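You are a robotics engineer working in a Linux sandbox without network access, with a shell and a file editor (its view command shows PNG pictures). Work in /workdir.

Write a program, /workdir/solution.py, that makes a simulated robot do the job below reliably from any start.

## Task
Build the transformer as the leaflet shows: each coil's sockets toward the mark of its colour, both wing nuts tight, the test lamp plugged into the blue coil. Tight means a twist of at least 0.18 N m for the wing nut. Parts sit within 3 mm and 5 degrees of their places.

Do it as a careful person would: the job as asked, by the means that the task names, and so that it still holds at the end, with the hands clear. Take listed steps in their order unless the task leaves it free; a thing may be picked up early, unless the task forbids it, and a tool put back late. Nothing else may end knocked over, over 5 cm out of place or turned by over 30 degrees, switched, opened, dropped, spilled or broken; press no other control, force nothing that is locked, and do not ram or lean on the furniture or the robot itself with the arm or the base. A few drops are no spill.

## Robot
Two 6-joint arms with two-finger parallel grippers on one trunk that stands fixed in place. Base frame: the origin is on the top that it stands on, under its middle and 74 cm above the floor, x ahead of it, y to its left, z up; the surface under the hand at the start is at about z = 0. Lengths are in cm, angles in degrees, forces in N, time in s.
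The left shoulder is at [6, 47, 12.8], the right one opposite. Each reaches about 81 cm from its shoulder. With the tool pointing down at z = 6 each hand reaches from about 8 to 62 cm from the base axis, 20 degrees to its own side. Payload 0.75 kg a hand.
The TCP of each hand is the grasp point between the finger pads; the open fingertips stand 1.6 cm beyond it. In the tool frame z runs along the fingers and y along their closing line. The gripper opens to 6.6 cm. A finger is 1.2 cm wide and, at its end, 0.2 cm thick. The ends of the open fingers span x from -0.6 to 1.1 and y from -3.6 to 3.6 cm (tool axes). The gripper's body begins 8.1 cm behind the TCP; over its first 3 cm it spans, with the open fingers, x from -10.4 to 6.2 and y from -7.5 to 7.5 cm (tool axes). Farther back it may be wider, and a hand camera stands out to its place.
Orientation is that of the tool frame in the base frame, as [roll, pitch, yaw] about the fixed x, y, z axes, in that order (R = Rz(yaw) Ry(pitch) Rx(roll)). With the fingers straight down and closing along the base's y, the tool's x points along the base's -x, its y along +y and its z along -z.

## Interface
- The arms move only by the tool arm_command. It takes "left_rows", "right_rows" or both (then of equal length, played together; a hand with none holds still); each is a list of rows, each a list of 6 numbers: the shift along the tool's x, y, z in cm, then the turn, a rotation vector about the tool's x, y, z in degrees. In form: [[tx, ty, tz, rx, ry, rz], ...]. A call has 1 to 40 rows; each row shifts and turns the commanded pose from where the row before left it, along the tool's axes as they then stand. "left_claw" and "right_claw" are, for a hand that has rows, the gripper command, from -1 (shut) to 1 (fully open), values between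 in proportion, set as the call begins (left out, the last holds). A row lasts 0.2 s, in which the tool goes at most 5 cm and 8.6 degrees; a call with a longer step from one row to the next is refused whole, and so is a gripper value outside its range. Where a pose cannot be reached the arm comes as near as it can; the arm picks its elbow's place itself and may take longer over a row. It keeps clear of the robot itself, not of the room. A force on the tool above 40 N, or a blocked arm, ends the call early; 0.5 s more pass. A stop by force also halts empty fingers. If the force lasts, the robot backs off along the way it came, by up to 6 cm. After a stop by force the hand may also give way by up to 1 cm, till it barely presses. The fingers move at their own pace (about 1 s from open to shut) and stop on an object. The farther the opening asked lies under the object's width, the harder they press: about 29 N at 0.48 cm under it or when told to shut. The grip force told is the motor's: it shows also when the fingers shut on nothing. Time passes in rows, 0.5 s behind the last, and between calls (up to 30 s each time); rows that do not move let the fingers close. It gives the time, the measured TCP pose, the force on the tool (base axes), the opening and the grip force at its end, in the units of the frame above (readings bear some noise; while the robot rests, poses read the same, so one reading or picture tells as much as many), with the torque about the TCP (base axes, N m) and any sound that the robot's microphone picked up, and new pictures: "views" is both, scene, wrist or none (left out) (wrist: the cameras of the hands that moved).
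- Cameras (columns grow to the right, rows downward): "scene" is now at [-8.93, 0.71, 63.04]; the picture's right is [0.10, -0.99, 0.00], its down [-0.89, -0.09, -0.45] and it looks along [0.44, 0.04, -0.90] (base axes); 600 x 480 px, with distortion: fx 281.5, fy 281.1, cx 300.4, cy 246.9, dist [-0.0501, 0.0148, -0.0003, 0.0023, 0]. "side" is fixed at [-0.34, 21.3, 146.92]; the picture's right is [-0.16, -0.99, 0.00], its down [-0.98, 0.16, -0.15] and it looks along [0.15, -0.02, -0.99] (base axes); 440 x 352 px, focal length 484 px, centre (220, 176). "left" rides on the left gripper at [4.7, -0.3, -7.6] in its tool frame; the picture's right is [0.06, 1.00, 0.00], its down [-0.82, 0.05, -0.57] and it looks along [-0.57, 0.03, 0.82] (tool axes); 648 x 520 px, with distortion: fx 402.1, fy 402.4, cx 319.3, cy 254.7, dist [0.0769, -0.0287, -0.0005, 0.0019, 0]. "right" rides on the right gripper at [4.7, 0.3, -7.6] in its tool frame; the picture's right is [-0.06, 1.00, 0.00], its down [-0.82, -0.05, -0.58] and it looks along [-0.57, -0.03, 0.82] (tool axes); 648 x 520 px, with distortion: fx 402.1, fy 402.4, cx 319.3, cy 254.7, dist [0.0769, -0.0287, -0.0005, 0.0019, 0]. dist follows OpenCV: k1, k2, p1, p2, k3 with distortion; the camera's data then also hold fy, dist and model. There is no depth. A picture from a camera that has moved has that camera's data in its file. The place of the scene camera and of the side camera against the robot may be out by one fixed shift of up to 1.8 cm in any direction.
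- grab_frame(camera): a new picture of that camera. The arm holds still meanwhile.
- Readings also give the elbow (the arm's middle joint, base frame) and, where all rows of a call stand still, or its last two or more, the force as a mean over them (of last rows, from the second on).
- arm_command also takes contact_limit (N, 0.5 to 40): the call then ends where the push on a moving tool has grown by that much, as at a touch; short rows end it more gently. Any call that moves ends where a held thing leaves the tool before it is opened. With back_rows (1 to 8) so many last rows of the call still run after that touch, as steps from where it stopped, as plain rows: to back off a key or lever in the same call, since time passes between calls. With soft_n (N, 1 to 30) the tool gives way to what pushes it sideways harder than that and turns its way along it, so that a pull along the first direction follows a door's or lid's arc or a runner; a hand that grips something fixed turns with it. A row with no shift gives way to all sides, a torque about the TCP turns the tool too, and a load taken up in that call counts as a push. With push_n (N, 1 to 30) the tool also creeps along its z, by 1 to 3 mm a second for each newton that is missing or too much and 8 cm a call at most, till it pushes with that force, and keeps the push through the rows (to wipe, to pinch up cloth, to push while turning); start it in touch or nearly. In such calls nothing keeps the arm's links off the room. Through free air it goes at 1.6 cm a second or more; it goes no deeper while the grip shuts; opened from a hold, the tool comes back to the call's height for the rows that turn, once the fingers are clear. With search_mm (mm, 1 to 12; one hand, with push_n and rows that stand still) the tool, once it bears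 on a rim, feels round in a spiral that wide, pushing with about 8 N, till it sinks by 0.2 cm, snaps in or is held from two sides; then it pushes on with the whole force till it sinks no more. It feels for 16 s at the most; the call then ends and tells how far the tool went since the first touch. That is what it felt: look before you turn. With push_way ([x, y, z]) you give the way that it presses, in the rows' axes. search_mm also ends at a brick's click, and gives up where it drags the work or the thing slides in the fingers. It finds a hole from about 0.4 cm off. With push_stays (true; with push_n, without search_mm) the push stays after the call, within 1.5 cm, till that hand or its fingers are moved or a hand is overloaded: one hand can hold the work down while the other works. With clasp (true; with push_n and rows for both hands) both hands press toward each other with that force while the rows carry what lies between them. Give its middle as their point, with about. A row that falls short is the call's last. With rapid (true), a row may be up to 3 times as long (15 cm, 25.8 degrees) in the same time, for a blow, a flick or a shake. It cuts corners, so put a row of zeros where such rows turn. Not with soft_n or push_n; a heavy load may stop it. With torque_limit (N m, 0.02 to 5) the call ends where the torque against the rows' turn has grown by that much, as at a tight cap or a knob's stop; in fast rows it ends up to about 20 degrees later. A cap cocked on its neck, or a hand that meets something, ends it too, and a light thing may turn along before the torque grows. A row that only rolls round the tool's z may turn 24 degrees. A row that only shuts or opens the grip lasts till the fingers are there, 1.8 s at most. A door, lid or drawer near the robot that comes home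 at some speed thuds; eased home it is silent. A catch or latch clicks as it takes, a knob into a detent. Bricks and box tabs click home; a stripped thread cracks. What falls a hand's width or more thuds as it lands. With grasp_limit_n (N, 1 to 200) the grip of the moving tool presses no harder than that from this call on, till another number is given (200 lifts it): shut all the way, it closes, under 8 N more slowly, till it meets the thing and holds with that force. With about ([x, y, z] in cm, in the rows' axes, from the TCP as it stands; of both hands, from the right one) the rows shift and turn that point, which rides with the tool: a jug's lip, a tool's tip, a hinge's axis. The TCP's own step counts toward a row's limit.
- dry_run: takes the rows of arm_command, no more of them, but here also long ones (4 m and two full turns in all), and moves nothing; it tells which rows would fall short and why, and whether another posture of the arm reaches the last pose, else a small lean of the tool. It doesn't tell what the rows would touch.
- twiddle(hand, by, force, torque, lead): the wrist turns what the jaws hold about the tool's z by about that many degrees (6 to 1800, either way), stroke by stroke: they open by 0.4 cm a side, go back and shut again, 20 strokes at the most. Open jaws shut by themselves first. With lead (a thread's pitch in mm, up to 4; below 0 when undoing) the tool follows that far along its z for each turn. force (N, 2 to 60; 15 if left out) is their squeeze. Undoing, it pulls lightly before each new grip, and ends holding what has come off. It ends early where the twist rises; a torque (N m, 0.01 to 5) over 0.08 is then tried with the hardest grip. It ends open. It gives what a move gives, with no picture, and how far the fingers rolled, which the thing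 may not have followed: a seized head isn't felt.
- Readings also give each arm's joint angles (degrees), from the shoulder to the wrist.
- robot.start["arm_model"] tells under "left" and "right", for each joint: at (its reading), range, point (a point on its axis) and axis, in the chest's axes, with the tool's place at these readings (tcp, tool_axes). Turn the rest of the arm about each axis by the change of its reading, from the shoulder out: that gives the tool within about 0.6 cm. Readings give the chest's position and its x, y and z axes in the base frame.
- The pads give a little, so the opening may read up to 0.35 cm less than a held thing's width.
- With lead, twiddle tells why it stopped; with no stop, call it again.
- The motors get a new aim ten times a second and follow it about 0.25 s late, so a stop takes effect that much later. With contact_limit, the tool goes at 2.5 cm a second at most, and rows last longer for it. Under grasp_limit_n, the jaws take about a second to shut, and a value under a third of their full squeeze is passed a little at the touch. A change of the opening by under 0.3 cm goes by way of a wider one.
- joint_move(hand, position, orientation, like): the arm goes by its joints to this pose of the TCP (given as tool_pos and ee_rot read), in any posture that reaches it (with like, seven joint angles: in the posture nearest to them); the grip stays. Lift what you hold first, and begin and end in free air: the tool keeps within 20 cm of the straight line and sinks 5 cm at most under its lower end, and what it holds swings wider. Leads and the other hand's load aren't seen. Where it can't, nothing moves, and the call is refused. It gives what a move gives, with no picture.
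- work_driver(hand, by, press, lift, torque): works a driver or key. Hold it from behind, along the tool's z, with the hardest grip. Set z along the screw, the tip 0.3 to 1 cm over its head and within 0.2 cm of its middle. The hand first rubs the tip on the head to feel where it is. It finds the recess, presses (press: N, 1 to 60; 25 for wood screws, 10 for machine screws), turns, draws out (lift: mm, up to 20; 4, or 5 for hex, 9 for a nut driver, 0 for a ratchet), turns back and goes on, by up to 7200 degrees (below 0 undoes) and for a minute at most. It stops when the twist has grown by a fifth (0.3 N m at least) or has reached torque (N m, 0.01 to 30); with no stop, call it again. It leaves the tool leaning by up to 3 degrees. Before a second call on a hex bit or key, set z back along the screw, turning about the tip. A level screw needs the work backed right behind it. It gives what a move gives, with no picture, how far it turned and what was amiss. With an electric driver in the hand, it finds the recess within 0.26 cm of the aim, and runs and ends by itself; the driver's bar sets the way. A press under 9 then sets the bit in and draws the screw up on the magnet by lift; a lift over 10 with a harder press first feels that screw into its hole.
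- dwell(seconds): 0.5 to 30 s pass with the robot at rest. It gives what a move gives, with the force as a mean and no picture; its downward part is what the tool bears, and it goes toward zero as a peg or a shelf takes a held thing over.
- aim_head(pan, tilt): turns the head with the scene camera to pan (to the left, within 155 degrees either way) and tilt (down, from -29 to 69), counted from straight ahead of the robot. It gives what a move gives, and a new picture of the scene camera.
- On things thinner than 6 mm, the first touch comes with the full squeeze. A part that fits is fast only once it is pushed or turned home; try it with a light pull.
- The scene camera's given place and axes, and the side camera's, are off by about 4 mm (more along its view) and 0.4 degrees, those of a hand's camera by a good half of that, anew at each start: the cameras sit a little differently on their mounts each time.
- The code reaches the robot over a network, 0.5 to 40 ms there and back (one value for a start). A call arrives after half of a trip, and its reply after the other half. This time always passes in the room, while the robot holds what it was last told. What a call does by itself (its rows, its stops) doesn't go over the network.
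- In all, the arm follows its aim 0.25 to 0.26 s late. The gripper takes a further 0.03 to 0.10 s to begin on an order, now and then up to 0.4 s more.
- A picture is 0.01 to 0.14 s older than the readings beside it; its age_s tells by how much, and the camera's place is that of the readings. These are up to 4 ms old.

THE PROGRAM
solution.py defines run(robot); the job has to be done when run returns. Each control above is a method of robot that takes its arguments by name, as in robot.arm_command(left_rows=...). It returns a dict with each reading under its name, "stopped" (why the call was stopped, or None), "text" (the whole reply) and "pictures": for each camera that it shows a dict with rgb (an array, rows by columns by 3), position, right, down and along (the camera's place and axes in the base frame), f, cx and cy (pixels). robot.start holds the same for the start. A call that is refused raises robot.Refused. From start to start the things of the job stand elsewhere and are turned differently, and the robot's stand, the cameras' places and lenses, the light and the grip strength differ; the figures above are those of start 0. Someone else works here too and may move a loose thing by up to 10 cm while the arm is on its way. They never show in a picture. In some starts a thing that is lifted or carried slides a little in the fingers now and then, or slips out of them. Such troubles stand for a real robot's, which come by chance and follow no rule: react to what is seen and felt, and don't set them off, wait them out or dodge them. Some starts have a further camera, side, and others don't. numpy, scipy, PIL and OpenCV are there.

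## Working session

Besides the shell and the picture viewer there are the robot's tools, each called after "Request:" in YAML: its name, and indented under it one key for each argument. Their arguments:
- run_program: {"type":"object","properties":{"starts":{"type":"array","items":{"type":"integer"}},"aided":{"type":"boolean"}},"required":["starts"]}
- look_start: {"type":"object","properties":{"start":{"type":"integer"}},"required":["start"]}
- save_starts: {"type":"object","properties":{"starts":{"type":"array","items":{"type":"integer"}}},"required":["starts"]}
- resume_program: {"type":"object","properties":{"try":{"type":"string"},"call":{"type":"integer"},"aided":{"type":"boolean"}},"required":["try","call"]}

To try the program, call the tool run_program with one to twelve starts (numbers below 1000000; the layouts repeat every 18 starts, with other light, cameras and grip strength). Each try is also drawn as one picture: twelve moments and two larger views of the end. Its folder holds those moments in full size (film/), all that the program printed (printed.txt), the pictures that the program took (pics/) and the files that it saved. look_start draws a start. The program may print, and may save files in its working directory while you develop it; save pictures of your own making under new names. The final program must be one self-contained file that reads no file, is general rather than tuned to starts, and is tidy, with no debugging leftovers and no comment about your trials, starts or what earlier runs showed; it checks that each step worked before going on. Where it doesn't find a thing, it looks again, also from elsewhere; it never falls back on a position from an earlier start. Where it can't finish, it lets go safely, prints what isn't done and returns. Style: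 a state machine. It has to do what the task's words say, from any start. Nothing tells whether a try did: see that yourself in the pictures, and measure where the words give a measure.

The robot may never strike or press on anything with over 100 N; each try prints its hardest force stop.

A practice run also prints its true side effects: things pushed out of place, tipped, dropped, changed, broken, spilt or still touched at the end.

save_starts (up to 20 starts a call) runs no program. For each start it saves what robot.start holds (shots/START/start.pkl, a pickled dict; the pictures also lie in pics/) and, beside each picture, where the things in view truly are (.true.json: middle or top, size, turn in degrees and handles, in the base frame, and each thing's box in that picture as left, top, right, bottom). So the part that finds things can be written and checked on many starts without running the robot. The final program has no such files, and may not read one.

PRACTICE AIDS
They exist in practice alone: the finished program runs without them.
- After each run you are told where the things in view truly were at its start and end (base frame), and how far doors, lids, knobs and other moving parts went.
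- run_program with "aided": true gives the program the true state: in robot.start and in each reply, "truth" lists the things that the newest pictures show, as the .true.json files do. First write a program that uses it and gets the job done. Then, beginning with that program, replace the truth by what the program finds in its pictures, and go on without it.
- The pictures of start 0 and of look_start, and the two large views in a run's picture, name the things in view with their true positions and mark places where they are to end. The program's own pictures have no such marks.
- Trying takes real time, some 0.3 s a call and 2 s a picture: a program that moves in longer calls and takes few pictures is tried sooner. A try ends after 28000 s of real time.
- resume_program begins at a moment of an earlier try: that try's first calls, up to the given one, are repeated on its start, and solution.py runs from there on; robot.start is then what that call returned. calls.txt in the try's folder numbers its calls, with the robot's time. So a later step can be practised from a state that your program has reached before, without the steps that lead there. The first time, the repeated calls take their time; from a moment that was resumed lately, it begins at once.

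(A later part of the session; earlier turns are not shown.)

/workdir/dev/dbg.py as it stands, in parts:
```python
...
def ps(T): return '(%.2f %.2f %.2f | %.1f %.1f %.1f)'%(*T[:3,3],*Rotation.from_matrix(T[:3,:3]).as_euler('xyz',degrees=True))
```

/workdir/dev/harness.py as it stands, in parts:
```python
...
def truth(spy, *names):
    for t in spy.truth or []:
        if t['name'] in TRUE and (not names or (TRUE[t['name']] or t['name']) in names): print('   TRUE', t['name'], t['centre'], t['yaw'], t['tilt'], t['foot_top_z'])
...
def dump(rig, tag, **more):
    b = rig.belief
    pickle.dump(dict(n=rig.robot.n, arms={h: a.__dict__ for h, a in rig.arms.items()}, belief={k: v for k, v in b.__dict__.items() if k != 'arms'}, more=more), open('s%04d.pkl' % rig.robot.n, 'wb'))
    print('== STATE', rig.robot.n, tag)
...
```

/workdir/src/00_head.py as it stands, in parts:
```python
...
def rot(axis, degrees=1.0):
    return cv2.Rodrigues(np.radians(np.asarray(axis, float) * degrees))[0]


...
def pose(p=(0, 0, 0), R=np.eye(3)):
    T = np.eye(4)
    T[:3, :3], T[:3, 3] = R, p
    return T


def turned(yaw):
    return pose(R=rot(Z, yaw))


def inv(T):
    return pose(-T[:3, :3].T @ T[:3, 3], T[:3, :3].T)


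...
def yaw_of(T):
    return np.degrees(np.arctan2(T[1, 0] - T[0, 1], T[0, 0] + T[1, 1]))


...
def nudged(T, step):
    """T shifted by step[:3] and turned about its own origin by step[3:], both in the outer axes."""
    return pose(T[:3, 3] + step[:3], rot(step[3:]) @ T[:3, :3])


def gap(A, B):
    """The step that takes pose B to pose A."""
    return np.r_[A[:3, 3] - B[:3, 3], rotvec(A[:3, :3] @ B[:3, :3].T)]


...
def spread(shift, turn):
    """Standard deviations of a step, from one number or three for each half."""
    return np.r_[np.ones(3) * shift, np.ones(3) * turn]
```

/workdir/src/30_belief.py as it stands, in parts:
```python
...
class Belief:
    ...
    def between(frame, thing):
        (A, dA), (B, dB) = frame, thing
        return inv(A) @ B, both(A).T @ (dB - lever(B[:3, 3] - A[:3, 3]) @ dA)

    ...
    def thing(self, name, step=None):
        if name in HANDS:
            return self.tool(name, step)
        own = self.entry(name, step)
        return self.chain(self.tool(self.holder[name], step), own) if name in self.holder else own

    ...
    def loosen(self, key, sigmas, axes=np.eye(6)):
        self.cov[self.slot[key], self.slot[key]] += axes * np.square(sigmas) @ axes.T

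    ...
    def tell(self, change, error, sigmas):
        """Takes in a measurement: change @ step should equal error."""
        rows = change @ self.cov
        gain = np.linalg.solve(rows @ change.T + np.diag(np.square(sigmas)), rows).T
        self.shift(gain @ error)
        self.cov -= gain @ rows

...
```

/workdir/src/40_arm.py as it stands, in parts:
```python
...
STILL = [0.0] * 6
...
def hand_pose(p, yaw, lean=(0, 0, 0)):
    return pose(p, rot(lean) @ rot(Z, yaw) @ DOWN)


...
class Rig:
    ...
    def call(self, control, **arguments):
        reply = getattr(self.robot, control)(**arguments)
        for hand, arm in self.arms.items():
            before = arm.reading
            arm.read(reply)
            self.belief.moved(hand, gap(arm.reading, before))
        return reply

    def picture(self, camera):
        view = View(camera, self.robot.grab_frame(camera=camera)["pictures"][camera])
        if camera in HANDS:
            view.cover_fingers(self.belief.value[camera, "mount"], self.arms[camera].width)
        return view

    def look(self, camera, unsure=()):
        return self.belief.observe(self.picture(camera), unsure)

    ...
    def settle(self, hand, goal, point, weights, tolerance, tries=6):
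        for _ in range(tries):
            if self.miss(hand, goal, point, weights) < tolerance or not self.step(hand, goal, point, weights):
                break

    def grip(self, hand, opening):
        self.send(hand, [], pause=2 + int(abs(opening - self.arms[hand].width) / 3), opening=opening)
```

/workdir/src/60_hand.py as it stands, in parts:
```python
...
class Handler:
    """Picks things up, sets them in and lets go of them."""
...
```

```bash
cd /workdir && cat src/40_arm.py src/50_plan.py
```

```text
# ---------------------------------------------------------------------------------------------- arms

JOINTS = [0, 1, 3, 4, 5, 6]
FRICTION_LEAD = np.array([[0.09, 0.45, 0.2, 0.1, 0.1, 0.12], [-0.09, -0.7, -0.4, -0.1, -0.1, -0.12]])
LOADED = np.array([0, 1, 1, 0, 0, 0])
JOINT_SCATTER = 0.08
STILL = [0.0] * 6
FULL_OPENING = 6.6


def hand_pose(p, yaw, lean=(0, 0, 0)):
    return pose(p, rot(lean) @ rot(Z, yaw) @ DOWN)


class Arm:
    """One arm's kinematics, its last readings, and the pose that it is commanded to."""

    def __init__(self, hand, start):
        model, chest = start["arm_model"][hand], pose(start["chest position"], np.transpose(start["chest axes"]))
        self.hand, self.side = hand, 1 if hand == "left" else -1
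        self.zero, self.limits = np.array(model["at"])[JOINTS], np.array(model["range"])[JOINTS].T
        self.points = apply(chest, model["point"])[JOINTS]
        self.axes = unit(np.array(model["axis"])[JOINTS]) @ chest[:3, :3].T
        self.tip = chest @ pose(model["tcp"], rot(rotvec(np.transpose(model["tool_axes"]))))
        self.read(start)
        self.command, self.friction = self.reading, FRICTION_LEAD.copy()

    def read(self, reply):
        position, angles, joints, self.width, self.grip, force, moment = (reply[f"{self.hand}_{key}"] for key in (
            "tool_pos", "ee_rot", "joint angles", "grip_width", "grip_force", "contact_force", "moment"))
        self.reading = pose(position, Rotation.from_euler("xyz", angles, degrees=True).as_matrix())
        self.joints, self.force, self.moment = np.array(joints)[JOINTS], np.array(force), np.array(moment)
        self.jacobian = self.forward(self.joints)[1]

    def forward(self, joints):
        """The tool's pose and its step for a degree of each joint."""
        G, points, axes = np.eye(4), [], []
        for point, axis, angle in zip(self.points, self.axes, joints - self.zero):
            points.append(apply(G, point))
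            axes.append(G[:3, :3] @ axis)
            R = rot(axis, angle)
            G = G @ pose(point - R @ point, R)
        T = G @ self.tip
        return T, np.r_[np.radians(np.cross(axes, T[:3, 3] - points)).T, np.transpose(axes)]

    def lean_and_yaw(self, T):
        """A tool's attitude, with the yaw counted in the range that the last joint can reach."""
        axis = np.cross(-Z, T[:3, 2])
        lean = unit(axis) * np.degrees(np.arctan2(norm(axis), -T[2, 2]))
        outward = T[:2, 3] - self.points[0, :2]
        middle = np.degrees(np.arctan2(outward[1], outward[0]))
        return lean, middle + wrap(yaw_of(rot(-lean) @ T[:3, :3] @ DOWN) - middle)

    def solve(self, T):
        """The joint angles for a pose, or None if it is out of easy reach."""
        outward = T[:2, 3] - self.points[0, :2]
        swing = -self.side * np.degrees(np.arctan2(outward[1], outward[0]))
        joints = np.array([swing, 10, 75, 0, 95, swing + self.side * self.lean_and_yaw(T)[1]])
        for _ in range(25):
            here, jacobian = self.forward(joints)
            step = np.linalg.solve(jacobian.T @ jacobian + 1e-4 * np.eye(6), jacobian.T @ gap(T, here))
            joints = joints + step * min(1, 30 / max(np.abs(step).max(), 1e-9))
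            if np.abs(step).max() < 0.05:
                room = np.minimum(joints - self.limits[0], self.limits[1] - joints)
                return joints if (room > [5, 5, 18, 5, 5, 8]).all() and joints[4] > 15 else None
        return None

    def line(self, A, B, stride):
        """Poses from A (left out) to B, as far apart as a row may go."""
        (lean0, yaw0), (lean1, yaw1) = self.lean_and_yaw(A), self.lean_and_yaw(B)
        turn = np.hypot(norm(lean1 - lean0), yaw1 - yaw0)
        count = int(max(norm(B[:3, 3] - A[:3, 3]) / stride, turn / 7.5)) + 1
        return [hand_pose(A[:3, 3] + t * (B[:3, 3] - A[:3, 3]), yaw0 + t * (yaw1 - yaw0), lean0 + t * (lean1 - lean0))
                for t in np.arange(1, count + 1) / count]

    def rows(self, poses):
        """The rows that take the command through these poses."""
        rows = []
        for B in poses:
            step = gap(B, self.command)
            count = int(max(norm(step[:3]) / 4.8, norm(step[3:]) / 8.4)) + 1
            for _ in range(count):
                rows.append((both(self.command).T @ step / count).tolist())
                self.command = nudged(self.command, step / count)
        return rows

    def lead(self):
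        """By how much the command is ahead of each joint."""
        return np.linalg.solve(self.jacobian, gap(self.command, self.reading))

    def lead_for(self, motion, lead):
        """The leads that just overcome friction for joints that are to move, and leave the others at rest."""
        upper, lower = self.friction
        margin = np.minimum(0.3, (upper - lower) / 2)
        resting = np.clip(lead, lower + margin, upper - margin)
        return np.where(np.abs(motion) < 0.02, resting, np.where(motion > 0, upper, lower))

    def learn(self, asked, moved):
        """Corrects the leads at which the joints break loose, after a move in free air."""
        went = np.abs(moved) > 0.1
        rising = np.where(went, moved, asked) > 0
        surplus = self.lead() - np.where(rising, *self.friction)
        surplus *= np.where(went, 1, 1.5 * (surplus * asked > 0)) * (0.3 + 0.2 * LOADED)
        self.friction += np.where([rising, ~rising], 1, np.where(LOADED, 0.5 * went, 1)) * surplus
        excess = np.maximum(np.diff(self.friction, axis=0) - 0.7 * np.diff(FRICTION_LEAD, axis=0), 0)
        self.friction += excess * [[0.5], [-0.5]]


class Trouble(Exception):
    """A step didn't work."""


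class Rig:
    """The robot as the job uses it. Poses are true ones, as the belief has them."""

    def __init__(self, robot):
        self.robot = robot
        self.arms = {hand: Arm(hand, robot.start) for hand in HANDS}
        views = {hand: View(hand, robot.start["pictures"][hand]) for hand in HANDS}
        self.belief = Belief(self.arms, {hand: inv(self.arms[hand].reading) @ views[hand].told for hand in HANDS})
        for hand in HANDS:
            self.belief.absorb(views[hand], [hand])

    def call(self, control, **arguments):
        reply = getattr(self.robot, control)(**arguments)
        for hand, arm in self.arms.items():
            before = arm.reading
            arm.read(reply)
            self.belief.moved(hand, gap(arm.reading, before))
        return reply

    def picture(self, camera):
        view = View(camera, self.robot.grab_frame(camera=camera)["pictures"][camera])
        if camera in HANDS:
            view.cover_fingers(self.belief.value[camera, "mount"], self.arms[camera].width)
        return view

    def look(self, camera, unsure=()):
        return self.belief.observe(self.picture(camera), unsure)

    def send(self, hand, poses, pause=1, opening=None, **options):
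        """Commands poses as the readings have them."""
        arm = self.arms[hand]
        if opening is not None:
            options[hand + "_claw"] = float(np.clip(2 * opening / FULL_OPENING - 1, -1, 1))
        rows = (arm.rows(poses) if poses else []) + [STILL] * pause
        for first in range(0, len(rows), 40):
            stopped = self.call("arm_command", **{hand + "_rows": rows[first:first + 40]}, **options)["stopped"]
            if stopped:
                arm.command, arm.friction = arm.reading, FRICTION_LEAD.copy()
                raise Trouble(f"the {hand} arm was stopped: {stopped}")

    def go(self, hand, *goals, stride=3.0, opening=None):
        """Moves through poses in free air, with the joints' friction allowed for."""
        arm, path, poses = self.arms[hand], [self.belief[hand]], []
        for goal in goals:
            path += arm.line(path[-1], goal, stride)
        joints, jacobian, lead = arm.joints, arm.jacobian, arm.lead()
        for A, B in zip(path, path[1:]):
            motion = np.linalg.solve(jacobian.T @ jacobian + 1e-4 * np.eye(6), jacobian.T @ gap(B, A))
            joints = joints + motion
            jacobian, lead = arm.forward(joints)[1], arm.lead_for(motion, lead)
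            poses.append(nudged(B, jacobian @ lead - self.belief.reading_error(hand, jacobian)))
        self.send(hand, poses, opening=opening)
        arm.learn(0 * motion, motion * (np.abs(motion) > 0.25))

    def step(self, hand, goal, point, weights, free=True):
        """One short move of a point toward its goal. Joints that would add more scatter than help stay at rest."""
        arm, tool = self.arms[hand], self.belief[hand]
        measure = weights[:, None] * lever(point - tool[:3, 3])
        effect, error = measure @ arm.jacobian, measure @ gap(goal, tool)
        choices = []
        for used in itertools.product((0, 1), repeat=6):
            A = effect * used
            asked = np.linalg.solve(A.T @ A + 1e-4 * np.eye(6), A.T @ error)
            choices.append((norm(A @ asked - error) ** 2 + JOINT_SCATTER ** 2 * (A * A).sum(), asked))
        asked, before = min(choices, key=lambda choice: choice[0])[1], arm.reading
        lead = arm.lead_for(asked, arm.lead())
        shares = np.linspace(0, 1, int(norm(arm.jacobian[:3] @ asked) / 0.6) + 2)[1:]
        self.send(hand, [nudged(before, arm.jacobian @ (lead + share * asked)) for share in shares])
        if free:
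            arm.learn(asked, np.linalg.solve(arm.jacobian, gap(arm.reading, before)))
        return asked.any()

    def miss(self, hand, goal, point, weights):
        tool = self.belief[hand]
        return norm(weights * (lever(point - tool[:3, 3]) @ gap(goal, tool)))

    def settle(self, hand, goal, point, weights, tolerance, tries=6):
        for _ in range(tries):
            if self.miss(hand, goal, point, weights) < tolerance or not self.step(hand, goal, point, weights):
                break

    def grip(self, hand, opening):
        self.send(hand, [], pause=2 + int(abs(opening - self.arms[hand].width) / 3), opening=opening)
# ------------------------------------------------------------------------------------------ planning

Handle = collections.namedtuple("Handle", "centre axis width bite")
Grasp = collections.namedtuple("Grasp", "hand handle tool goal")
FINGERTIPS, WRIST, REACH = 1.62, 20.0, 59.0

COIL_HANDLES = [Handle([0, 0, 3.2], X, 5.2, 1.0)]
NUT_HANDLES = [Handle([0, 0, 1.15], Y, 3.36, 0.8)]
HANDLES = {"core": [Handle([0, k * LIMB, 5.1], Y, 2.0, 1.0) for k in (1, -1)],
           "red coil": COIL_HANDLES, "blue coil": COIL_HANDLES,
           "yoke": [Handle([0, 0, 1], X, 2.0, 0.65)],
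           "clamp bar": [Handle([0, 0, 0.4], X, 2.0, 0.3)],
           "first nut": NUT_HANDLES, "second nut": NUT_HANDLES,
           "lamp": [Handle([0, 0, 0.87], Y, 3.6, 0.55)]}


class Planner:
    """Chooses grasps and paths that are in reach and clear of the things."""

    def __init__(self, rig):
        self.arms, self.belief = rig.arms, rig.belief

    def room(self, boxes, T, skip=()):
        """How far boxes at a pose are from the board's top and from the lying things."""
        corners = apply(T, np.array([box[pick, range(3)] for box in boxes for pick in CORNERS]))
        lo, hi = corners.min(0) - 3, corners.max(0) + 3
        least = corners[:, 2].min() - self.ground(T[:3, 3])
        for name in self.belief.known - {"board", *skip, *self.belief.holder}:
            shape, B = SHAPES[name], self.belief[name]
            points = apply(B, shape.frame)
            if (points.min(0) < hi).all() and (points.max(0) > lo).all():
                least = min(least, distance(boxes, apply(inv(T), points)), distance(shape.boxes, apply(inv(B), corners)))
        return least

    def ground(self, point):
        """The level of the board, or beside it of the table."""
        board = self.belief["board"]
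        on_board = (np.abs(apply(inv(board), point))[:2] < SHAPES["board"].hi[:2] + 1).all()
        return board[2, 3] - (0 if on_board else BOARD_TOP)

    def stretch(self, hand, T):
        """The distance of the wrist from the shoulder."""
        return norm(T[:3, 3] - WRIST * T[:3, 2] - self.arms[hand].points[1])

    def in_reach(self, hand, T):
        """A pose leaned toward the shoulder as far as the arm needs."""
        axis = unit(np.cross(T[:3, 3] - self.arms[hand].points[1], Z))
        for _ in range(30):
            if self.stretch(hand, T) < REACH - 1:
                break
            T = nudged(T, np.r_[0, 0, 0, 2 * axis])
        return T

    def grasps(self, name, goals, hands=HANDS, lift=2.0, square=False):
        """The grasps, best first, that take a thing from where it lies to one of the goal poses."""
        here, found = self.belief[name], []
        for handle, way, lean in itertools.product(HANDLES[name], (1, -1), [0] if square else range(-180, 180, 10)):
            closing = way * handle.axis
            along = rot(handle.axis, lean) @ (X if handle.axis[2] else -Z)
            R = np.array([np.cross(closing, along), closing, along]).T
            for share, goal, hand in itertools.product((1, 0.7, 0.3), goals, hands):
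                tool = pose(handle.centre + along * (share * handle.bite - FINGERTIPS), R)
                ends = here @ tool, goal @ tool
                leans = [tilt_of(T @ pose(R=DOWN)) for T in ends]
                stretch = max(self.stretch(hand, raised(T, height)) for T, height in zip(ends, (2, lift)))
                if max(leans) < 56 and stretch < REACH:
                    facing = ends[1][:2, 0] @ unit(self.arms[hand].points[0, :2] - goal[:2, 3])
                    cost = sum(leans) / 60 + 1.5 * (1 - share) + max(stretch - 54, 0) ** 2 / 15 - 0.3 * facing
                    found.append((cost, Grasp(hand, handle, tool, goal)))
        checked = []
        for cost, grasp in sorted(found, key=lambda item: item[0]):
            if checked and cost > checked[0][0]:
                break
            ends, width = (here @ grasp.tool, grasp.goal @ grasp.tool), grasp.handle.width
            rooms = [self.room(hand_boxes(width + extra), T, [name]) for T, extra in zip(ends, (1.0, 0.3))]
            if min(rooms) > -0.1 and all(self.arms[grasp.hand].solve(T) is not None for T in ends):
                checked.append((cost + 6 * sum(max(0.25 - room, 0) for room in rooms), grasp))
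                checked.sort(key=lambda item: item[0])
        return checked

    def route(self, hand, goal, width, skip=()):
        """Poses that rise, pass over the things and come down on a goal."""
        arm, start = self.arms[hand], self.belief[hand]
        bodies = [(hand_boxes(width), np.eye(4))]
        bodies += [(SHAPES[name].boxes, self.belief.value[name]) for name, by in self.belief.holder.items() if by == hand]
        line, rises = [start] + arm.line(start, goal, 1.5), []
        for T in line:
            rise = 0.0
            while rise < 25 and min(self.room(boxes, self.in_reach(hand, raised(T, rise)) @ B, skip)
                                    for boxes, B in bodies) < 1.3:
                rise += 0.75
            rises.append(rise)
        if max(rises) == 0:
            return [goal]
        rises = np.array([max(rises[max(i - 1, 0):i + 2]) for i in range(len(line))])
        ridge = [0]
        while ridge[-1] < len(line) - 1:
            slopes = (rises[ridge[-1] + 1:] - rises[ridge[-1]]) / np.arange(1, len(line) - ridge[-1])
            ridge.append(len(line) - 1 - slopes[::-1].argmax())
        return [self.in_reach(hand, raised(line[i], rises[i])) for i in ridge] + [goal]
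```

```bash
cd /workdir && cat src/60_hand.py dev/mk.py dev/dbg.py dev/harness.py dev/x2.py dev/x4.py dev/p.sh dev/ld.py dev/mont.py
```

```text
# ------------------------------------------------------------------------------------------ handling

Seat = collections.namedtuple("Seat", "base place entry")


class Handler:
    """Picks things up, sets them in and lets go of them."""

    def __init__(self, rig):
        self.rig, self.arms, self.belief, self.planner = rig, rig.arms, rig.belief, Planner(rig)

    def travel(self, hand, goal, opening=None, skip=()):
        width = max(self.arms[hand].width, opening or 0)
        self.rig.go(hand, *self.planner.route(hand, goal, width, skip), opening=opening)

    def sight(self, hand, name, shift, turn):
        """Looks at a thing that may have shifted and turned by so much. Tells whether it was seen."""
        self.belief.loosen(name, spread(shift, turn))
        fit, weight = self.rig.look(hand, [name]).get(name, (0, 0))
        return fit >= FOUND

    def pick(self, name, grasp):
        rig, belief, hand, handle = self.rig, self.belief, grasp.hand, grasp.handle
        self.travel(hand, self.planner.in_reach(hand, raised(belief[name] @ grasp.tool, 5)), FULL_OPENING)
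        if not self.sight(hand, name, [0.3, 0.3, 0.02], [0.1, 0.1, 3]):
            raise Trouble(f"the {name} isn't where it was")
        rig.go(hand, raised(belief[name] @ grasp.tool, 2.5), raised(belief[name] @ grasp.tool, 0.5), stride=1.2,
               opening=min(handle.width + 1.6, FULL_OPENING))
        if not self.sight(hand, name, [0.1, 0.1, 0.01], [0.1, 0.1, 1]):
            raise Trouble(f"the {name} isn't where it was")
        goal = belief[name] @ grasp.tool
        rig.settle(hand, goal, goal[:3, 3], spread([0.7, 0.7, 1], 0.04), 0.13)
        self.take(name, grasp)

    def take(self, name, grasp):
        """Shuts the fingers on a thing, which lines it up with them."""
        belief, hand, handle = self.belief, grasp.hand, grasp.handle
        self.rig.grip(hand, 0)
        if not -0.4 < self.arms[hand].width - handle.width < 0.15:
            raise Trouble(f"the fingers missed the {name}")
        belief.attach(name, hand)
        belief.loosen(name, spread([0.08, 0.4, 0.05], [4, 1, 6]))
        held, change = belief.entry(name)
        axis, offset = held[:3, :3] @ handle.axis, held[:3, :3] @ handle.centre
        swing = np.degrees(np.cross(axis, np.sign(axis[1]) * Y))
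        belief.tell((lever(offset) @ change)[[1, 3, 5]], [-held[1, 3] - offset[1], swing[0], swing[2]], [0.04, 0.7, 0.7])

    def check_hold(self, name, shift=0.03, turn=0.4):
        hand = self.belief.holder[name]
        if not self.sight(hand, name, shift, turn) and not self.sight(hand, name, 0.4, 6):
            raise Trouble(f"the {name} has moved in the fingers")

    def set_in(self, name, seat):
        rig, belief, hand = self.rig, self.belief, self.belief.holder[name]
        swing = 0.015 * SHAPES[name].radius
        weights = spread([1, 1, 0.35], [max(swing, 0.04), 0.04, swing])

        def place(height):
            return raised(belief[seat.base] @ seat.place, height)

        def target(height):
            return place(height) @ inv(belief.value[name]), place(height)[:3, 3], weights

        def level():
            return (inv(place(0)) @ belief[name])[2, 3]

        def lower(to, stride):
            stalls = 0
            while level() > to and stalls < 2:
                before = level()
                rig.step(hand, *target(max(before - stride, to - 0.2) - 0.4 * stalls), free=False)
                stalls = stalls + 1 if before - level() < 0.08 else 0
                print("     level", ps(inv(place(0)) @ belief[name]))
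            return stalls == 0

        self.travel(hand, self.planner.in_reach(hand, target(seat.entry + 2)[0]))
        self.check_hold(name, 0.08, 1.5)
        rig.go(hand, target(seat.entry + 0.6)[0], stride=0.7)
        for _ in range(6):
            rig.settle(hand, *target(seat.entry + 0.3), 0.1, 4)
            self.check_hold(name)
            rig.settle(hand, *target(seat.entry + 0.25), 0.05)
            print("     hover", ps(inv(place(0)) @ belief[name]), belief.doubt(name, seat.base))
            if lower(seat.entry - 0.35, 0.35):
                lower(0.03, 0.6)
            self.check_hold(name, 0.05, 1)
            print("     end", ps(inv(place(0)) @ belief[name]))
            if level() < 0.2:
                return
        raise Trouble(f"the {name} doesn't go in")

    def let_go(self, name, gap=0.7):
        hand = self.belief.holder[name]
        self.belief.detach(name)
        self.rig.grip(hand, min(self.arms[hand].width + gap, FULL_OPENING))
        tool = self.belief[hand]
        self.rig.go(hand, raised(tool, 2.5), self.planner.in_reach(hand, raised(tool, 5.5)), stride=1.2)
        self.rig.grip(hand, FULL_OPENING)
        return self.sight(hand, name, 0.08, 1.5)
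#!/usr/bin/env python
"""mk.py tail [run call]: dev build; mk.py final"""
import sys,glob,base64
src=''.join(open(f).read()+'\n\n' for f in sorted(glob.glob('/workdir/src/*.py'))).rstrip()+'\n'
import re
src=re.sub(r'\n{4,}','\n\n\n',src)
if sys.argv[1]!='final':
    state=None
    if len(sys.argv)>2: state=base64.b64encode(open(glob.glob(f'/workdir/runs/{sys.argv[2]}*/s{int(sys.argv[3]):04d}.pkl')[0],'rb').read())
    src+=open('/workdir/dev/dbg.py').read()+open('/workdir/dev/harness.py').read()+open(f'/workdir/dev/{sys.argv[1]}.py').read()+f'\nSTATE={state!r}\n'
compile(src,'s','exec'); open('/workdir/solution.py','w').write(src); print(len(src.split('\n')),'lines')
def overlay(b,view,names=None,label=''):
    im=cv2.resize(np.ascontiguousarray(np.uint8(view.image)[:,:,::-1]),None,fx=2,fy=2,interpolation=cv2.INTER_CUBIC)
    names=list(b.known)+([view.camera] if view.camera in HANDS else []) if names is None else names
    cam=b.camera(view)
    for n,rows in b.visible(view,names).items():
        px,nr,_=view.project(b.between(cam,b.thing(n))[0],rows)
        for p,q in zip(px,nr):
            t=q[::-1]*[1,-1]; a,c=(p+.25-t*1.2)*2*16,(p+.25+t*1.2)*2*16
            cv2.line(im,tuple(int(v) for v in a),tuple(int(v) for v in c),(0,255,255) if n in b.holder else (0,255,0),1,cv2.LINE_AA,4)
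    if view.camera in HANDS: im=np.ascontiguousarray(im[::-1,::-1])
    cv2.putText(im,label,(5,30),0,.9,(255,0,255),2)
    return im
def ps(T): return '(%.2f %.2f %.2f | %.1f %.1f %.1f)'%(*T[:3,3],*Rotation.from_matrix(T[:3,:3]).as_euler('xyz',degrees=True))

# ---- dev harness
import pickle, base64, time as _time
np.set_printoptions(suppress=True, linewidth=220, precision=2)
class Spy:
    def __init__(s, robot, n=0):
        s.r, s.start, s.Refused, s.n, s.log, s.truth, s.rig = robot, robot.start, robot.Refused, n, [], robot.start.get('truth'), None
    def __getattr__(s, k):
        def f(**a):
            r = getattr(s.r, k)(**a); s.n += 1
            if r.get('truth'): s.truth = r['truth']
            s.log.append((s.n, k, a, {q: v for q, v in r.items() if q != 'pictures'}, {h: x.command for h, x in s.rig.arms.items()} if s.rig else None))
            if k not in ('grab_frame', 'aim_head', 'dry_run'):
                h = a.get('hand') or ('left' if 'left_rows' in a else 'right')
                extra = [l for l in r['text'].split('\n') if not l.startswith(('left_', 'right_', 'chest', 'head', 'time_s', 'left joints', 'right joints')) and l.strip()]
                print('  #%d %.0fs %s %s p%s F%s M%s w%.2f g%.0f %s %s' % (s.n, r['time_s'], k[:7], h[0], r[h + '_tool_pos'], r[h + '_contact_force'], r[h + '_moment'], r[h + '_grip_width'], r[h + '_grip_force'], r['stopped'] or '', extra or ''))
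            return r
        return f
TRUE = {'iron core': 'core', 'iron yoke': 'yoke', 'test lamp': 'lamp', 'core stand': 'stand', 'red coil': 0, 'blue coil': 0, 'clamp bar': 0, 'wing nut': 0}
def truth(spy, *names):
    for t in spy.truth or []:
        if t['name'] in TRUE and (not names or (TRUE[t['name']] or t['name']) in names): print('   TRUE', t['name'], t['centre'], t['yaw'], t['tilt'], t['foot_top_z'])
def watch(rig):
    spy = rig.robot; spy.rig = rig
    old = Belief.observe
    def observe(b, view, *a, **k):
        f = old(b, view, *a, **k)
        print('  #%d look %s' % (spy.n, view.camera), ' '.join('%s %.2f/%d' % (n, *v) for n, v in f.items()), *['| %s %s' % (n, ps(b.value[n])) for n in b.holder])
        cv2.imwrite('o%04d.jpg' % spy.n, overlay(b, view, label=str(spy.n)), [1, 88])
        return f
    Belief.observe = observe
def dump(rig, tag, **more):
    b = rig.belief
    pickle.dump(dict(n=rig.robot.n, arms={h: a.__dict__ for h, a in rig.arms.items()}, belief={k: v for k, v in b.__dict__.items() if k != 'arms'}, more=more), open('s%04d.pkl' % rig.robot.n, 'wb'))
    print('== STATE', rig.robot.n, tag)
def restore(robot):
    d = pickle.loads(base64.b64decode(STATE))
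    rig = Rig.__new__(Rig); rig.robot = Spy(robot, d['n']); rig.arms = {}
    for h in HANDS:
        rig.arms[h] = Arm.__new__(Arm); rig.arms[h].__dict__.update(d['arms'][h])
    rig.belief = Belief.__new__(Belief); rig.belief.__dict__.update(d['belief']); rig.belief.arms = rig.arms
    return rig, d['more']
def run(robot):
    rig, more = restore(robot) if STATE else (Rig(Spy(robot)), None)
    watch(rig)
    try: main(rig, more)
    finally:
        pickle.dump(rig.robot.log, open('log.pkl', 'wb')); print('cpu', _time.process_time())
T0=dict([('stand',(26.6,-2,2.8,0)),('board',(30.6,-2,1,0)),('core',(35.6,19.5,1,0)),('red coil',(25.8,23,1,8)),('blue coil',(26.1,14,1,-6)),('yoke',(38.4,-27.5,1,86)),('clamp bar',(29.8,-22.5,1.8,0)),('first nut',(20.9,-16,1,110)),('second nut',(23.3,-21.2,1,110)),('lamp',(22.1,-27.5,2.65,0))])
SEATS={'core':Seat('stand',pose(),2.0),'red coil':Seat('core',pose([0,3.7,2]),4.6),'blue coil':Seat('core',pose([0,-3.7,2]),4.6),'yoke':Seat('core',pose([0,0,6.6]),.6),'clamp bar':Seat('stand',pose([0,0,8.6]),2.0)}
def main(rig,more):
    b=rig.belief; spy=rig.robot; H=Handler(rig)
    if more: rig.arms['left'].friction=rig.arms['left'].friction.mean(0)+FRICTION_LEAD-FRICTION_LEAD.mean(0); rig.arms['right'].friction=FRICTION_LEAD.copy()
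    if more is None:
        for n,(x,y,z,yaw) in T0.items(): b.suppose(n,pose([x,y,z],rot(Z,yaw)),spread([1,1,.03],[.1,.1,4]))
        b.observe(View('scene',spy.start['pictures']['scene']))
        rig.go('right',hand_pose([26,-26,22],60)); rig.look('right')
        rig.go('left',hand_pose([26,16,19],-60)); rig.look('left')
    for name in list(SEATS)[more['k'] if more else 0:]:
        seat=SEATS[name]; print('=====',name)
        if name=='yoke': H.travel('left',hand_pose([26,24,20],-70))
        flips=(0,180) if SHAPES[name].symmetric else (0,)
        if seat.base=='core' and abs(yaw_of(b['core']))>90: seat=seat._replace(place=turned(180)@seat.place)
        g=H.planner.grasps(name,[b[seat.base]@seat.place@turned(f) for f in flips],lift=seat.entry+1)[0][1]
        seat=seat._replace(place=seat.place@turned(180*round(yaw_of(inv(b[seat.base]@seat.place)@g.goal)/180)))
        try: H.pick(name,g)
        except Trouble as e:
            print(e); old=b[name]; b.forget(name); v=rig.picture(g.hand); print(b.discover(v,name,old[2,3],old[:2,3],(11,11)))
            g=H.planner.grasps(name,[g.goal],lift=seat.entry+1)[0][1]; H.pick(name,g)
        rig.go(g.hand,raised(b[g.hand],2.5),stride=1); H.check_hold(name,.1,2); truth(spy,name)
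        H.set_in(name,seat); print(H.let_go(name),ps(inv(b['stand'])@b[name])); truth(spy,name,'core')
        dump(rig,name,k=list(SEATS).index(name)+1)
def main(rig,more):
    b=rig.belief; spy=rig.robot; H=Handler(rig); name='second nut'; h='right'; arm=rig.arms[h]
    seat=Seat('stand',pose([0,-7.8,9.4],rot(Z,0)),1.2)
    g=Grasp(h,NUT_HANDLES[0],hand_pose([0,0,1.97],0),None)
    H.pick(name,g); rig.go(h,raised(b[h],2.5),stride=1); H.check_hold(name,.1,2); truth(spy,'wing nut')
    seat=seat._replace(place=pose([0,-7.8,9.4],rot(Z,170)))
    W=spread([1,1,.35],[.03,.03,.01])
    place=lambda z: raised(b['stand']@seat.place,z)
    tg=lambda z:(place(z)@inv(b.value[name]),place(z)[:3,3],W)
    rel=lambda: ps(inv(place(0))@b[name])
    H.travel(h,tg(3.2)[0]); H.check_hold(name,.08,1.5); print(rel())
    rig.go(h,tg(1.8)[0],stride=.7); rig.settle(h,*tg(1.55),.1,4); H.check_hold(name); rig.settle(h,*tg(1.5),.05); print(rel(),b.doubt(name,'stand')); dump(rig,'hover')
    for z in (1.15,.8,.6,.4):
        rig.step(h,*tg(z),free=False); print(rel())
    H.check_hold(name,.05,1); print(rel()); truth(spy,'wing nut'); dump(rig,'on')
    for k in range(4):
        rig.call('arm_command',right_rows=[[0,0,0,0,0,20]]*4+[STILL]); arm.command=arm.command@turned(80); print(rel())
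    H.check_hold(name,.05,1); print(rel()); truth(spy,'wing nut'); dump(rig,'turned')
    b.detach(name); rig.grip(h,4.4); H.sight(h,name,.05,2); print(rel()); truth(spy,'wing nut')
    rig.call('arm_command',right_rows=[[0,0,0,0,0,-22.5]]*8+[STILL]); arm.command=arm.command@turned(-180)
    H.sight(h,name,.05,2); print(rel()); truth(spy,'wing nut'); dump(rig,'back')
    r=rig.call('twiddle',hand=h,by=720,force=15,torque=0.25,lead=1.0); print(r['text']); print({k:v for k,v in r.items() if not k.startswith(('left','right','text'))})
    H.sight(h,name,.2,20); print(rel()); truth(spy,'wing nut')
#!/bin/bash
d=$(ls -d /workdir/runs/${1:-*}* | tail -1); echo $d
cut -c1-200 $d/printed.txt | sed 's/arm_com //; s/ M\[[^]]*\]//; s/ w[0-9.]* g[0-9]*  $//'
import sys,time,pickle,glob; sys.path.insert(0,'/workdir/dev')
from mont import mont
exec(''.join(open(f).read() for f in sorted(glob.glob('/workdir/src/*.py'))+['/workdir/dev/dbg.py']))
np.set_printoptions(suppress=True,linewidth=220,precision=2)
def log(run): return pickle.load(open(glob.glob(f'/workdir/runs/{run}*/log.pkl')[0],'rb'))
def start(n): return pickle.load(open(f'/workdir/shots/{n}/start.pkl','rb'))
import cv2,sys,numpy as np
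def mont(files,out,cols=3,rot=False,scale=1.0):
    ims=[cv2.imread(f) if isinstance(f,str) else f for f in files]
    if rot: ims=[i[::-1,::-1] for i in ims]
    H=max(i.shape[0] for i in ims);W=max(i.shape[1] for i in ims)
    ims=[np.pad(i,((0,H-i.shape[0]),(0,W-i.shape[1]),(0,0))) for i in ims]
    while len(ims)%cols: ims.append(np.zeros_like(ims[0]))
    m=np.vstack([np.hstack(ims[k:k+cols]) for k in range(0,len(ims),cols)])
    if scale!=1: m=cv2.resize(m,None,fx=scale,fy=scale,interpolation=cv2.INTER_CUBIC if scale>1 else cv2.INTER_AREA)
    cv2.imwrite(out,m)
if __name__=='__main__':
    mont(sys.argv[5:],sys.argv[1],int(sys.argv[2]),sys.argv[3]=='r',float(sys.argv[4]))
```

```bash
cd /workdir && ls runs/011_start2 runs/011_start2/film; dev/p.sh 011 | tail -70; ls start0/pics
```

```text
runs/011_start2:
calls.txt
film
film.png
log.pkl
o0158.jpg
o0160.jpg
o0164.jpg
o0166.jpg
o0169.jpg
o0178.jpg
o0183.jpg
o0185.jpg
o0187.jpg
o0189.jpg
pics
printed.txt
s0173.pkl
s0178.pkl
s0183.pkl
s0187.pkl
solution.py

runs/011_start2/film:
00_41s.png
01_56s.png
02_68s.png
03_85s.png
04_99s.png
05_110s.png
06_125s.png
07_139s.png
08_158s.png
09_192s.png
10_214s.png
11_302s.png
(-0.02 -0.03 1.56 | 0.9 -0.0 -0.2) [0.05 0.05 0.06 0.56 0.48 0.45]
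== STATE 173 hover
  #174 210s r p[27.05, -10.29, 15.18] F[5.1, 8.7, 1.2]
(-0.03 -0.02 1.18 | 0.6 0.0 -0.1)
  #175 210s r p[27.12, -10.27, 14.82] F[-2.0, -4.6, 3.7]
(-0.10 -0.04 0.82 | 0.9 -0.0 -0.1)
  #176 211s r p[27.12, -10.28, 14.82] F[-2.1, -5.1, 2.8]
(-0.10 -0.03 0.82 | 1.0 -0.2 -0.1)
  #177 212s r p[27.11, -10.3, 14.77] F[6.8, 10.1, 3.6]
(-0.10 -0.04 0.79 | -0.1 0.1 -0.2)
  #178 look right stand 0.34/30 board 0.47/8 red coil 0.66/8 blue coil 0.72/33 clamp bar 0.32/24 core 0.54/4 yoke 0.80/18 first nut 0.65/31 second nut 0.75/58 | second nut (0.17 -0.02 1.73 | 178.9 -0.
(-0.08 -0.04 0.78 | -0.1 0.4 0.3)
   TRUE wing nut [20.9, -16.0, 2.0] -160.0 0 [1.0, 3.0]
   TRUE wing nut [26.6, -9.8, 13.8] -100.0 0 [12.8, 14.8]
== STATE 178 on
  #179 214s r p[27.11, -10.29, 14.75] F[4.6, 5.9, -2.0]
(-0.01 0.15 0.82 | -0.6 1.1 -79.4)
  #180 216s r p[27.13, -10.32, 14.74] F[1.8, 1.2, -4.5]
(0.15 0.10 0.83 | -1.4 1.3 -159.6)
  #181 217s r p[27.11, -10.34, 14.73] F[3.7, 5.3, 0.3]
(0.10 -0.09 0.82 | -1.9 0.5 120.8)
  #182 219s r p[27.09, -10.34, 14.72] F[4.6, 9.0, 4.2] w3.29 g30  ['right hand out of reach, approached as far as the arm can: row 3 (row 3: joint 6 at its end (1 is at th
(0.01 -0.12 0.81 | -1.7 0.1 81.0)
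  #183 look right stand 0.68/30 board 0.73/23 blue coil 0.89/80 clamp bar 0.61/19 lamp 0.85/33 first nut 0.63/12 second nut 0.68/58 | second nut (0.21 -0.01 1.67 | 179.5 -1.0 179.9)
(-0.07 -0.14 0.89 | -1.2 0.4 80.7)
   TRUE wing nut [20.9, -16.0, 2.0] -160.0 0 [1.0, 3.0]
   TRUE wing nut [26.6, -9.8, 13.7] -19.0 0 [12.7, 14.8]
== STATE 183 turned
  #184 220s r p[27.04, -10.4, 14.71] F[2.5, 4.0, -0.4]
  #185 look right stand 0.73/29 board 0.72/26 blue coil 0.89/80 clamp bar 0.67/19 lamp 0.85/33 first nut 0.46/21 second nut 0.56/73
(-0.07 -0.06 0.71 | -0.2 1.7 81.5)
   TRUE wing nut [20.9, -16.0, 2.0] -160.0 0 [1.0, 3.0]
   TRUE wing nut [26.6, -9.8, 13.7] -19.0 0 [12.7, 14.7]
  #186 223s r p[26.95, -10.47, 14.64] F[2.3, 2.5, -0.3]
  #187 look right stand 0.81/59 board 0.78/40 red coil 0.79/25 blue coil 0.80/58 clamp bar 0.57/73 second nut 0.68/72
(-0.02 0.03 0.63 | -0.0 0.1 82.1)
   TRUE wing nut [20.9, -16.0, 2.0] -160.0 0 [1.0, 3.0]
   TRUE wing nut [26.6, -9.8, 13.7] -19.0 0 [12.7, 14.7]
== STATE 187 back
  #188 302s twiddle r p[27.31, -10.38, 14.53] F[2.1, 2.6, 2.2] w6.59 g0  ['fingers rolled: 650.0', 'strokes: 6']
time_s: 302.1
left_tool_pos: [25.49, 23.52, 20.6]
left_ee_rot: [-178.0, 2.9, 112.8]
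left_contact_force: [0.3, -1.2, 0.7]
left_mean force: [-0.04, 0.09, 0.04]
left_moment: [0.0, -0.04, 0.01]
left_grip_width: 6.59
left_grip_force: 0.1
left_joint angles: [48.5, -11.4, 0.0, 106.9, 2.8, 82.5, -19.2]
left_elbow: [5.91, 47.09, 43.41]
right_tool_pos: [27.31, -10.38, 14.53]
right_ee_rot: [-177.4, 0.5, 165.1]
right_contact_force: [2.1, 2.6, 2.2]
right_mean force: [1.84, 3.39, 2.38]
right_moment: [-0.14, 0.04, -0.02]
right_grip_width: 6.59
right_grip_force: 0.1
right_joint angles: [60.4, 15.4, 0.0, 85.4, -1.1, 81.5, 75.5]
right_elbow: [12.79, -35.1, 40.11]
chest position: [-0.0, 0.01, 12.8]
chest axes: [[1.0, 0.0, 0.0], [0.0, 1.0, 0.0], [0.0, 0.0, 1.0]]
head pan, tilt: [-17.3, 63.9]
fingers rolled: 650.0
strokes: 6
{'stopped': None, 'time_s': 302.1, 'chest position': [-0.0, 0.01, 12.8], 'chest axes': [[1.0, 0.0, 0.0], [0.0, 1.0, 0.0], [0.0, 0.0, 1.0]], 'head pan, tilt': [-17.3, 63.9], 'fingers rolled': 650.0, 's
  #189 look right board 0.77/21 red coil 0.72/4 blue coil 0.44/34 clamp bar 0.64/28 core 0.40/5 yoke 0.78/9 first nut 0.78/9 second nut 0.52/69
(0.13 0.02 0.69 | 1.1 -1.6 100.3)
   TRUE wing nut [20.9, -16.0, 2.0] -160.0 0 [1.0, 3.0]
   TRUE wing nut [26.6, -9.8, 13.6] 83.0 0 [12.6, 14.6]
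cpu 4.731054051
000_left.json
000_left.png
000_right.json
000_right.png
000_scene.json
000_scene.png
000_side.json
000_side.png
```

View /workdir/start0/pics/000_scene.png

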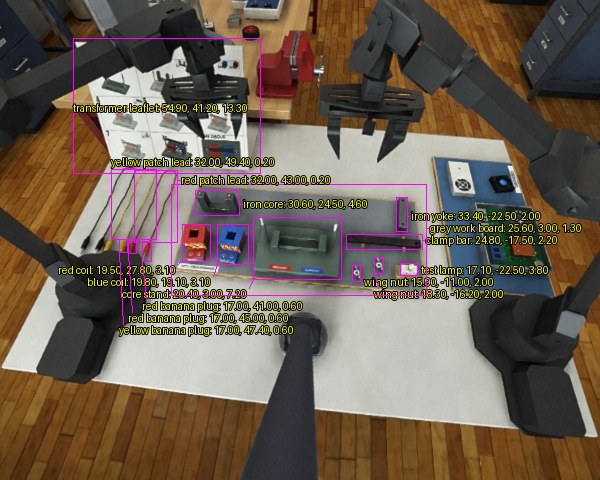

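```bash
cd /workdir && python dev/mont.py /tmp/m.jpg 3 n 0.5 runs/011_start2/o0164.jpg runs/011_start2/o0169.jpg runs/011_start2/o0178.jpg runs/011_start2/o0183.jpg runs/011_start2/o0187.jpg runs/011_start2/o0189.jpg; tail -5 runs/011_start2/calls.txt
```

```text
185 220.2 s grab_frame
186 222.8 s arm_command
187 222.8 s grab_frame
188 302.1 s twiddle
189 302.2 s grab_frame
```

View /tmp/m.jpg

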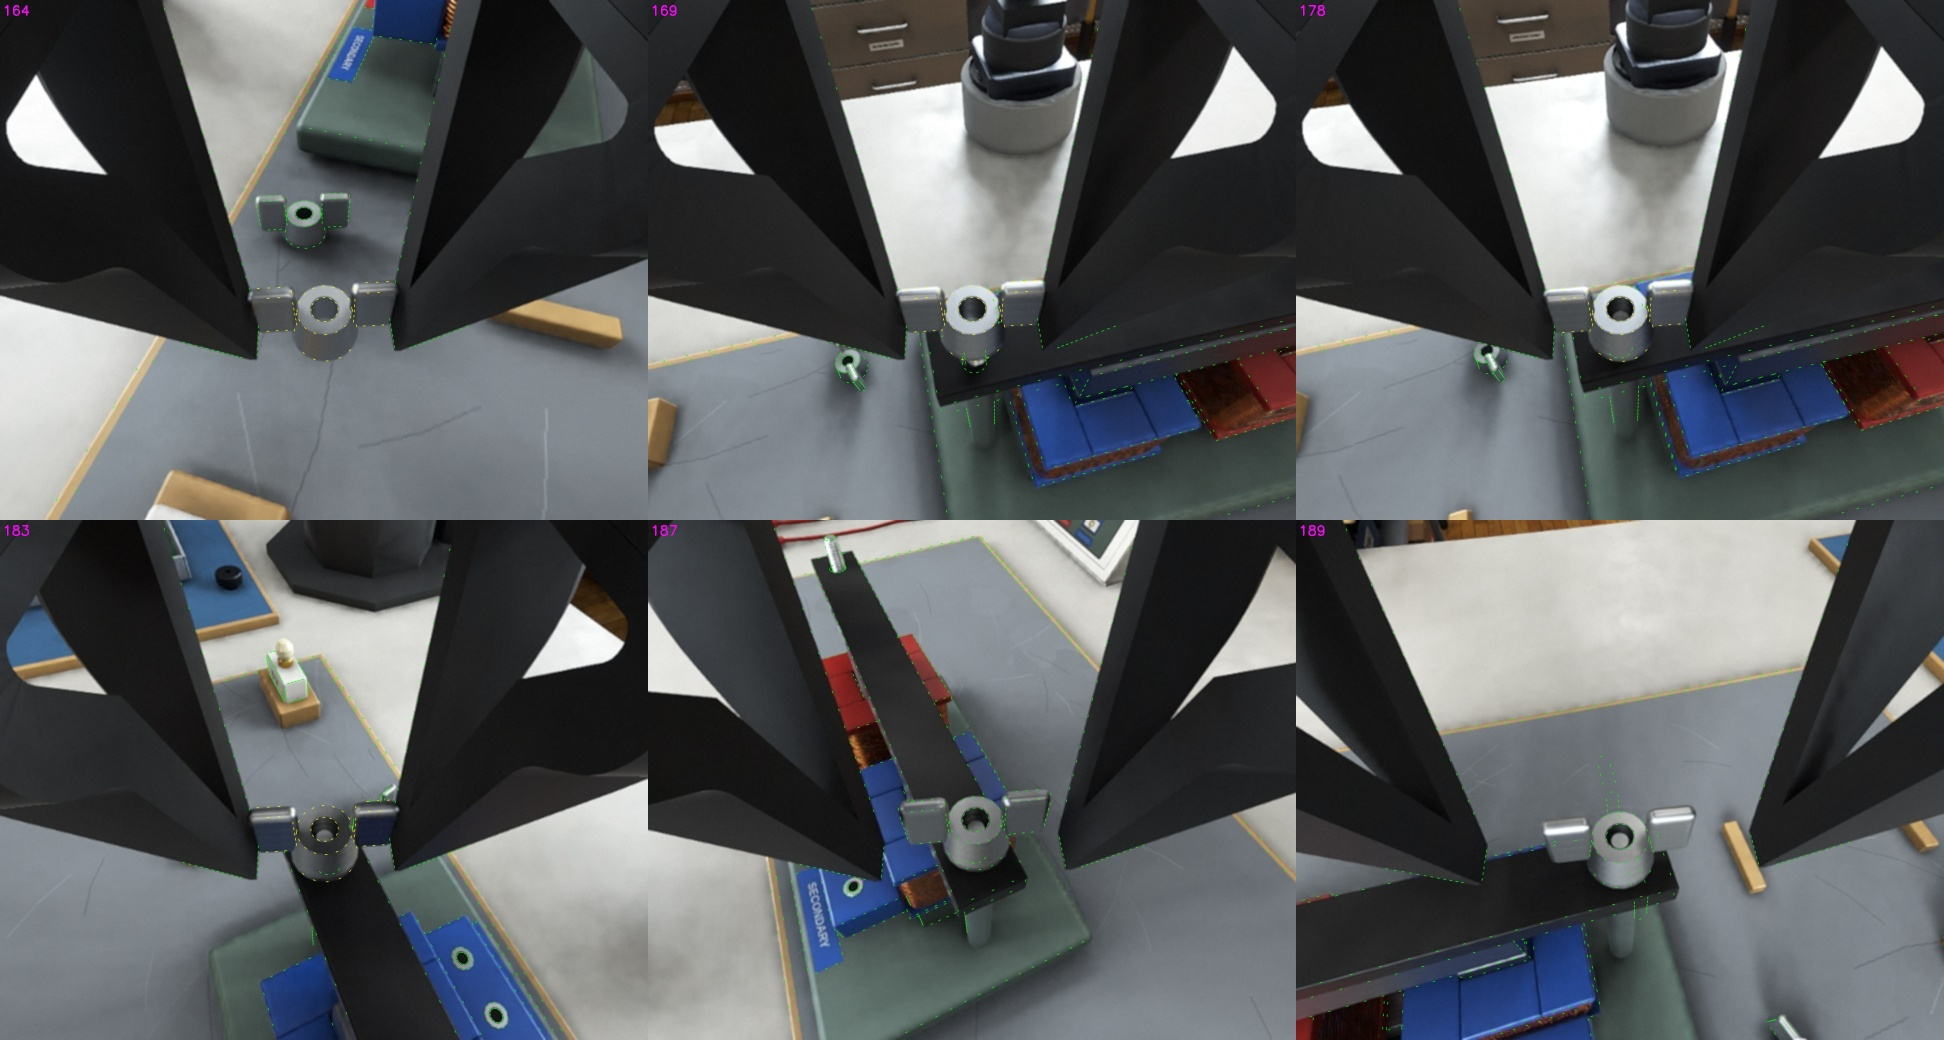

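```bash
cd /workdir && cat > dev/x5.py <<'E'
def main(rig,more):
    b=rig.belief; spy=rig.robot; H=Handler(rig); name='second nut'; h='right'; arm=rig.arms[h]
    tool=hand_pose([0,0,1.97],0)
    place=lambda: b['stand']@pose([0,-7.8,9.4])
    rel=lambda: ps(inv(place())@b[name])
    for k in range(16):
        b.loosen(name,spread([.01,.01,.03],[.05,.05,3]))
        rig.look(h)
        T,d=b.between(b.thing('stand'),b.thing(name))
        if k==0: b.tell(d[[0,1,3,4]],-gap(T,pose([0,-7.8,0],rot(Z,yaw_of(T))))[[0,1,3,4]],[.03,.03,.3,.3])
        print(k,rel(),'tool',ps(inv(b[name])@b[h])); truth(spy,'wing nut')
        goal=b[name]@tool
        if abs(gap(goal,b[h])[5])>90: goal=b[name]@turned(180)@tool
        rig.settle(h,goal,b[name][:3,3]+Z,spread([1,1,.4],[.06,.06,.02]),.12,3)
        print('   tool',ps(inv(b[name])@b[h]))
        rig.grip(h,0); j0=arm.joints[5]
        r=rig.call('arm_command',right_rows=[[0,0,0,0,0,12]]*15+[STILL],torque_limit=0.12)
        d=arm.joints[5]-j0; print('turned',d)
        b.value[name]=nudged(b.value[name],np.r_[0,0,-d/3600,0,0,-d])
        if r['stopped']:
            print(r['text']); dump(rig,'stopped'); break
        rig.call('arm_command',right_rows=[STILL]*3+[[0,0,0,0,0,-22.5]]*8+[STILL],right_claw=2*4.4/6.6-1)
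    for k in range(22):
        r=rig.call('arm_command',right_rows=[[0,0,0,0,0,3]]+[STILL]*2); print('j6',arm.joints[5],r['right_moment'],r['right_grip_width'],[(t['yaw'],t['foot_top_z']) for t in spy.truth if t['name']=='wing nut'])
        if k%4==3: rig.picture(h)
E
python dev/mk.py x5 011 187
```

```text
1247 lines
```

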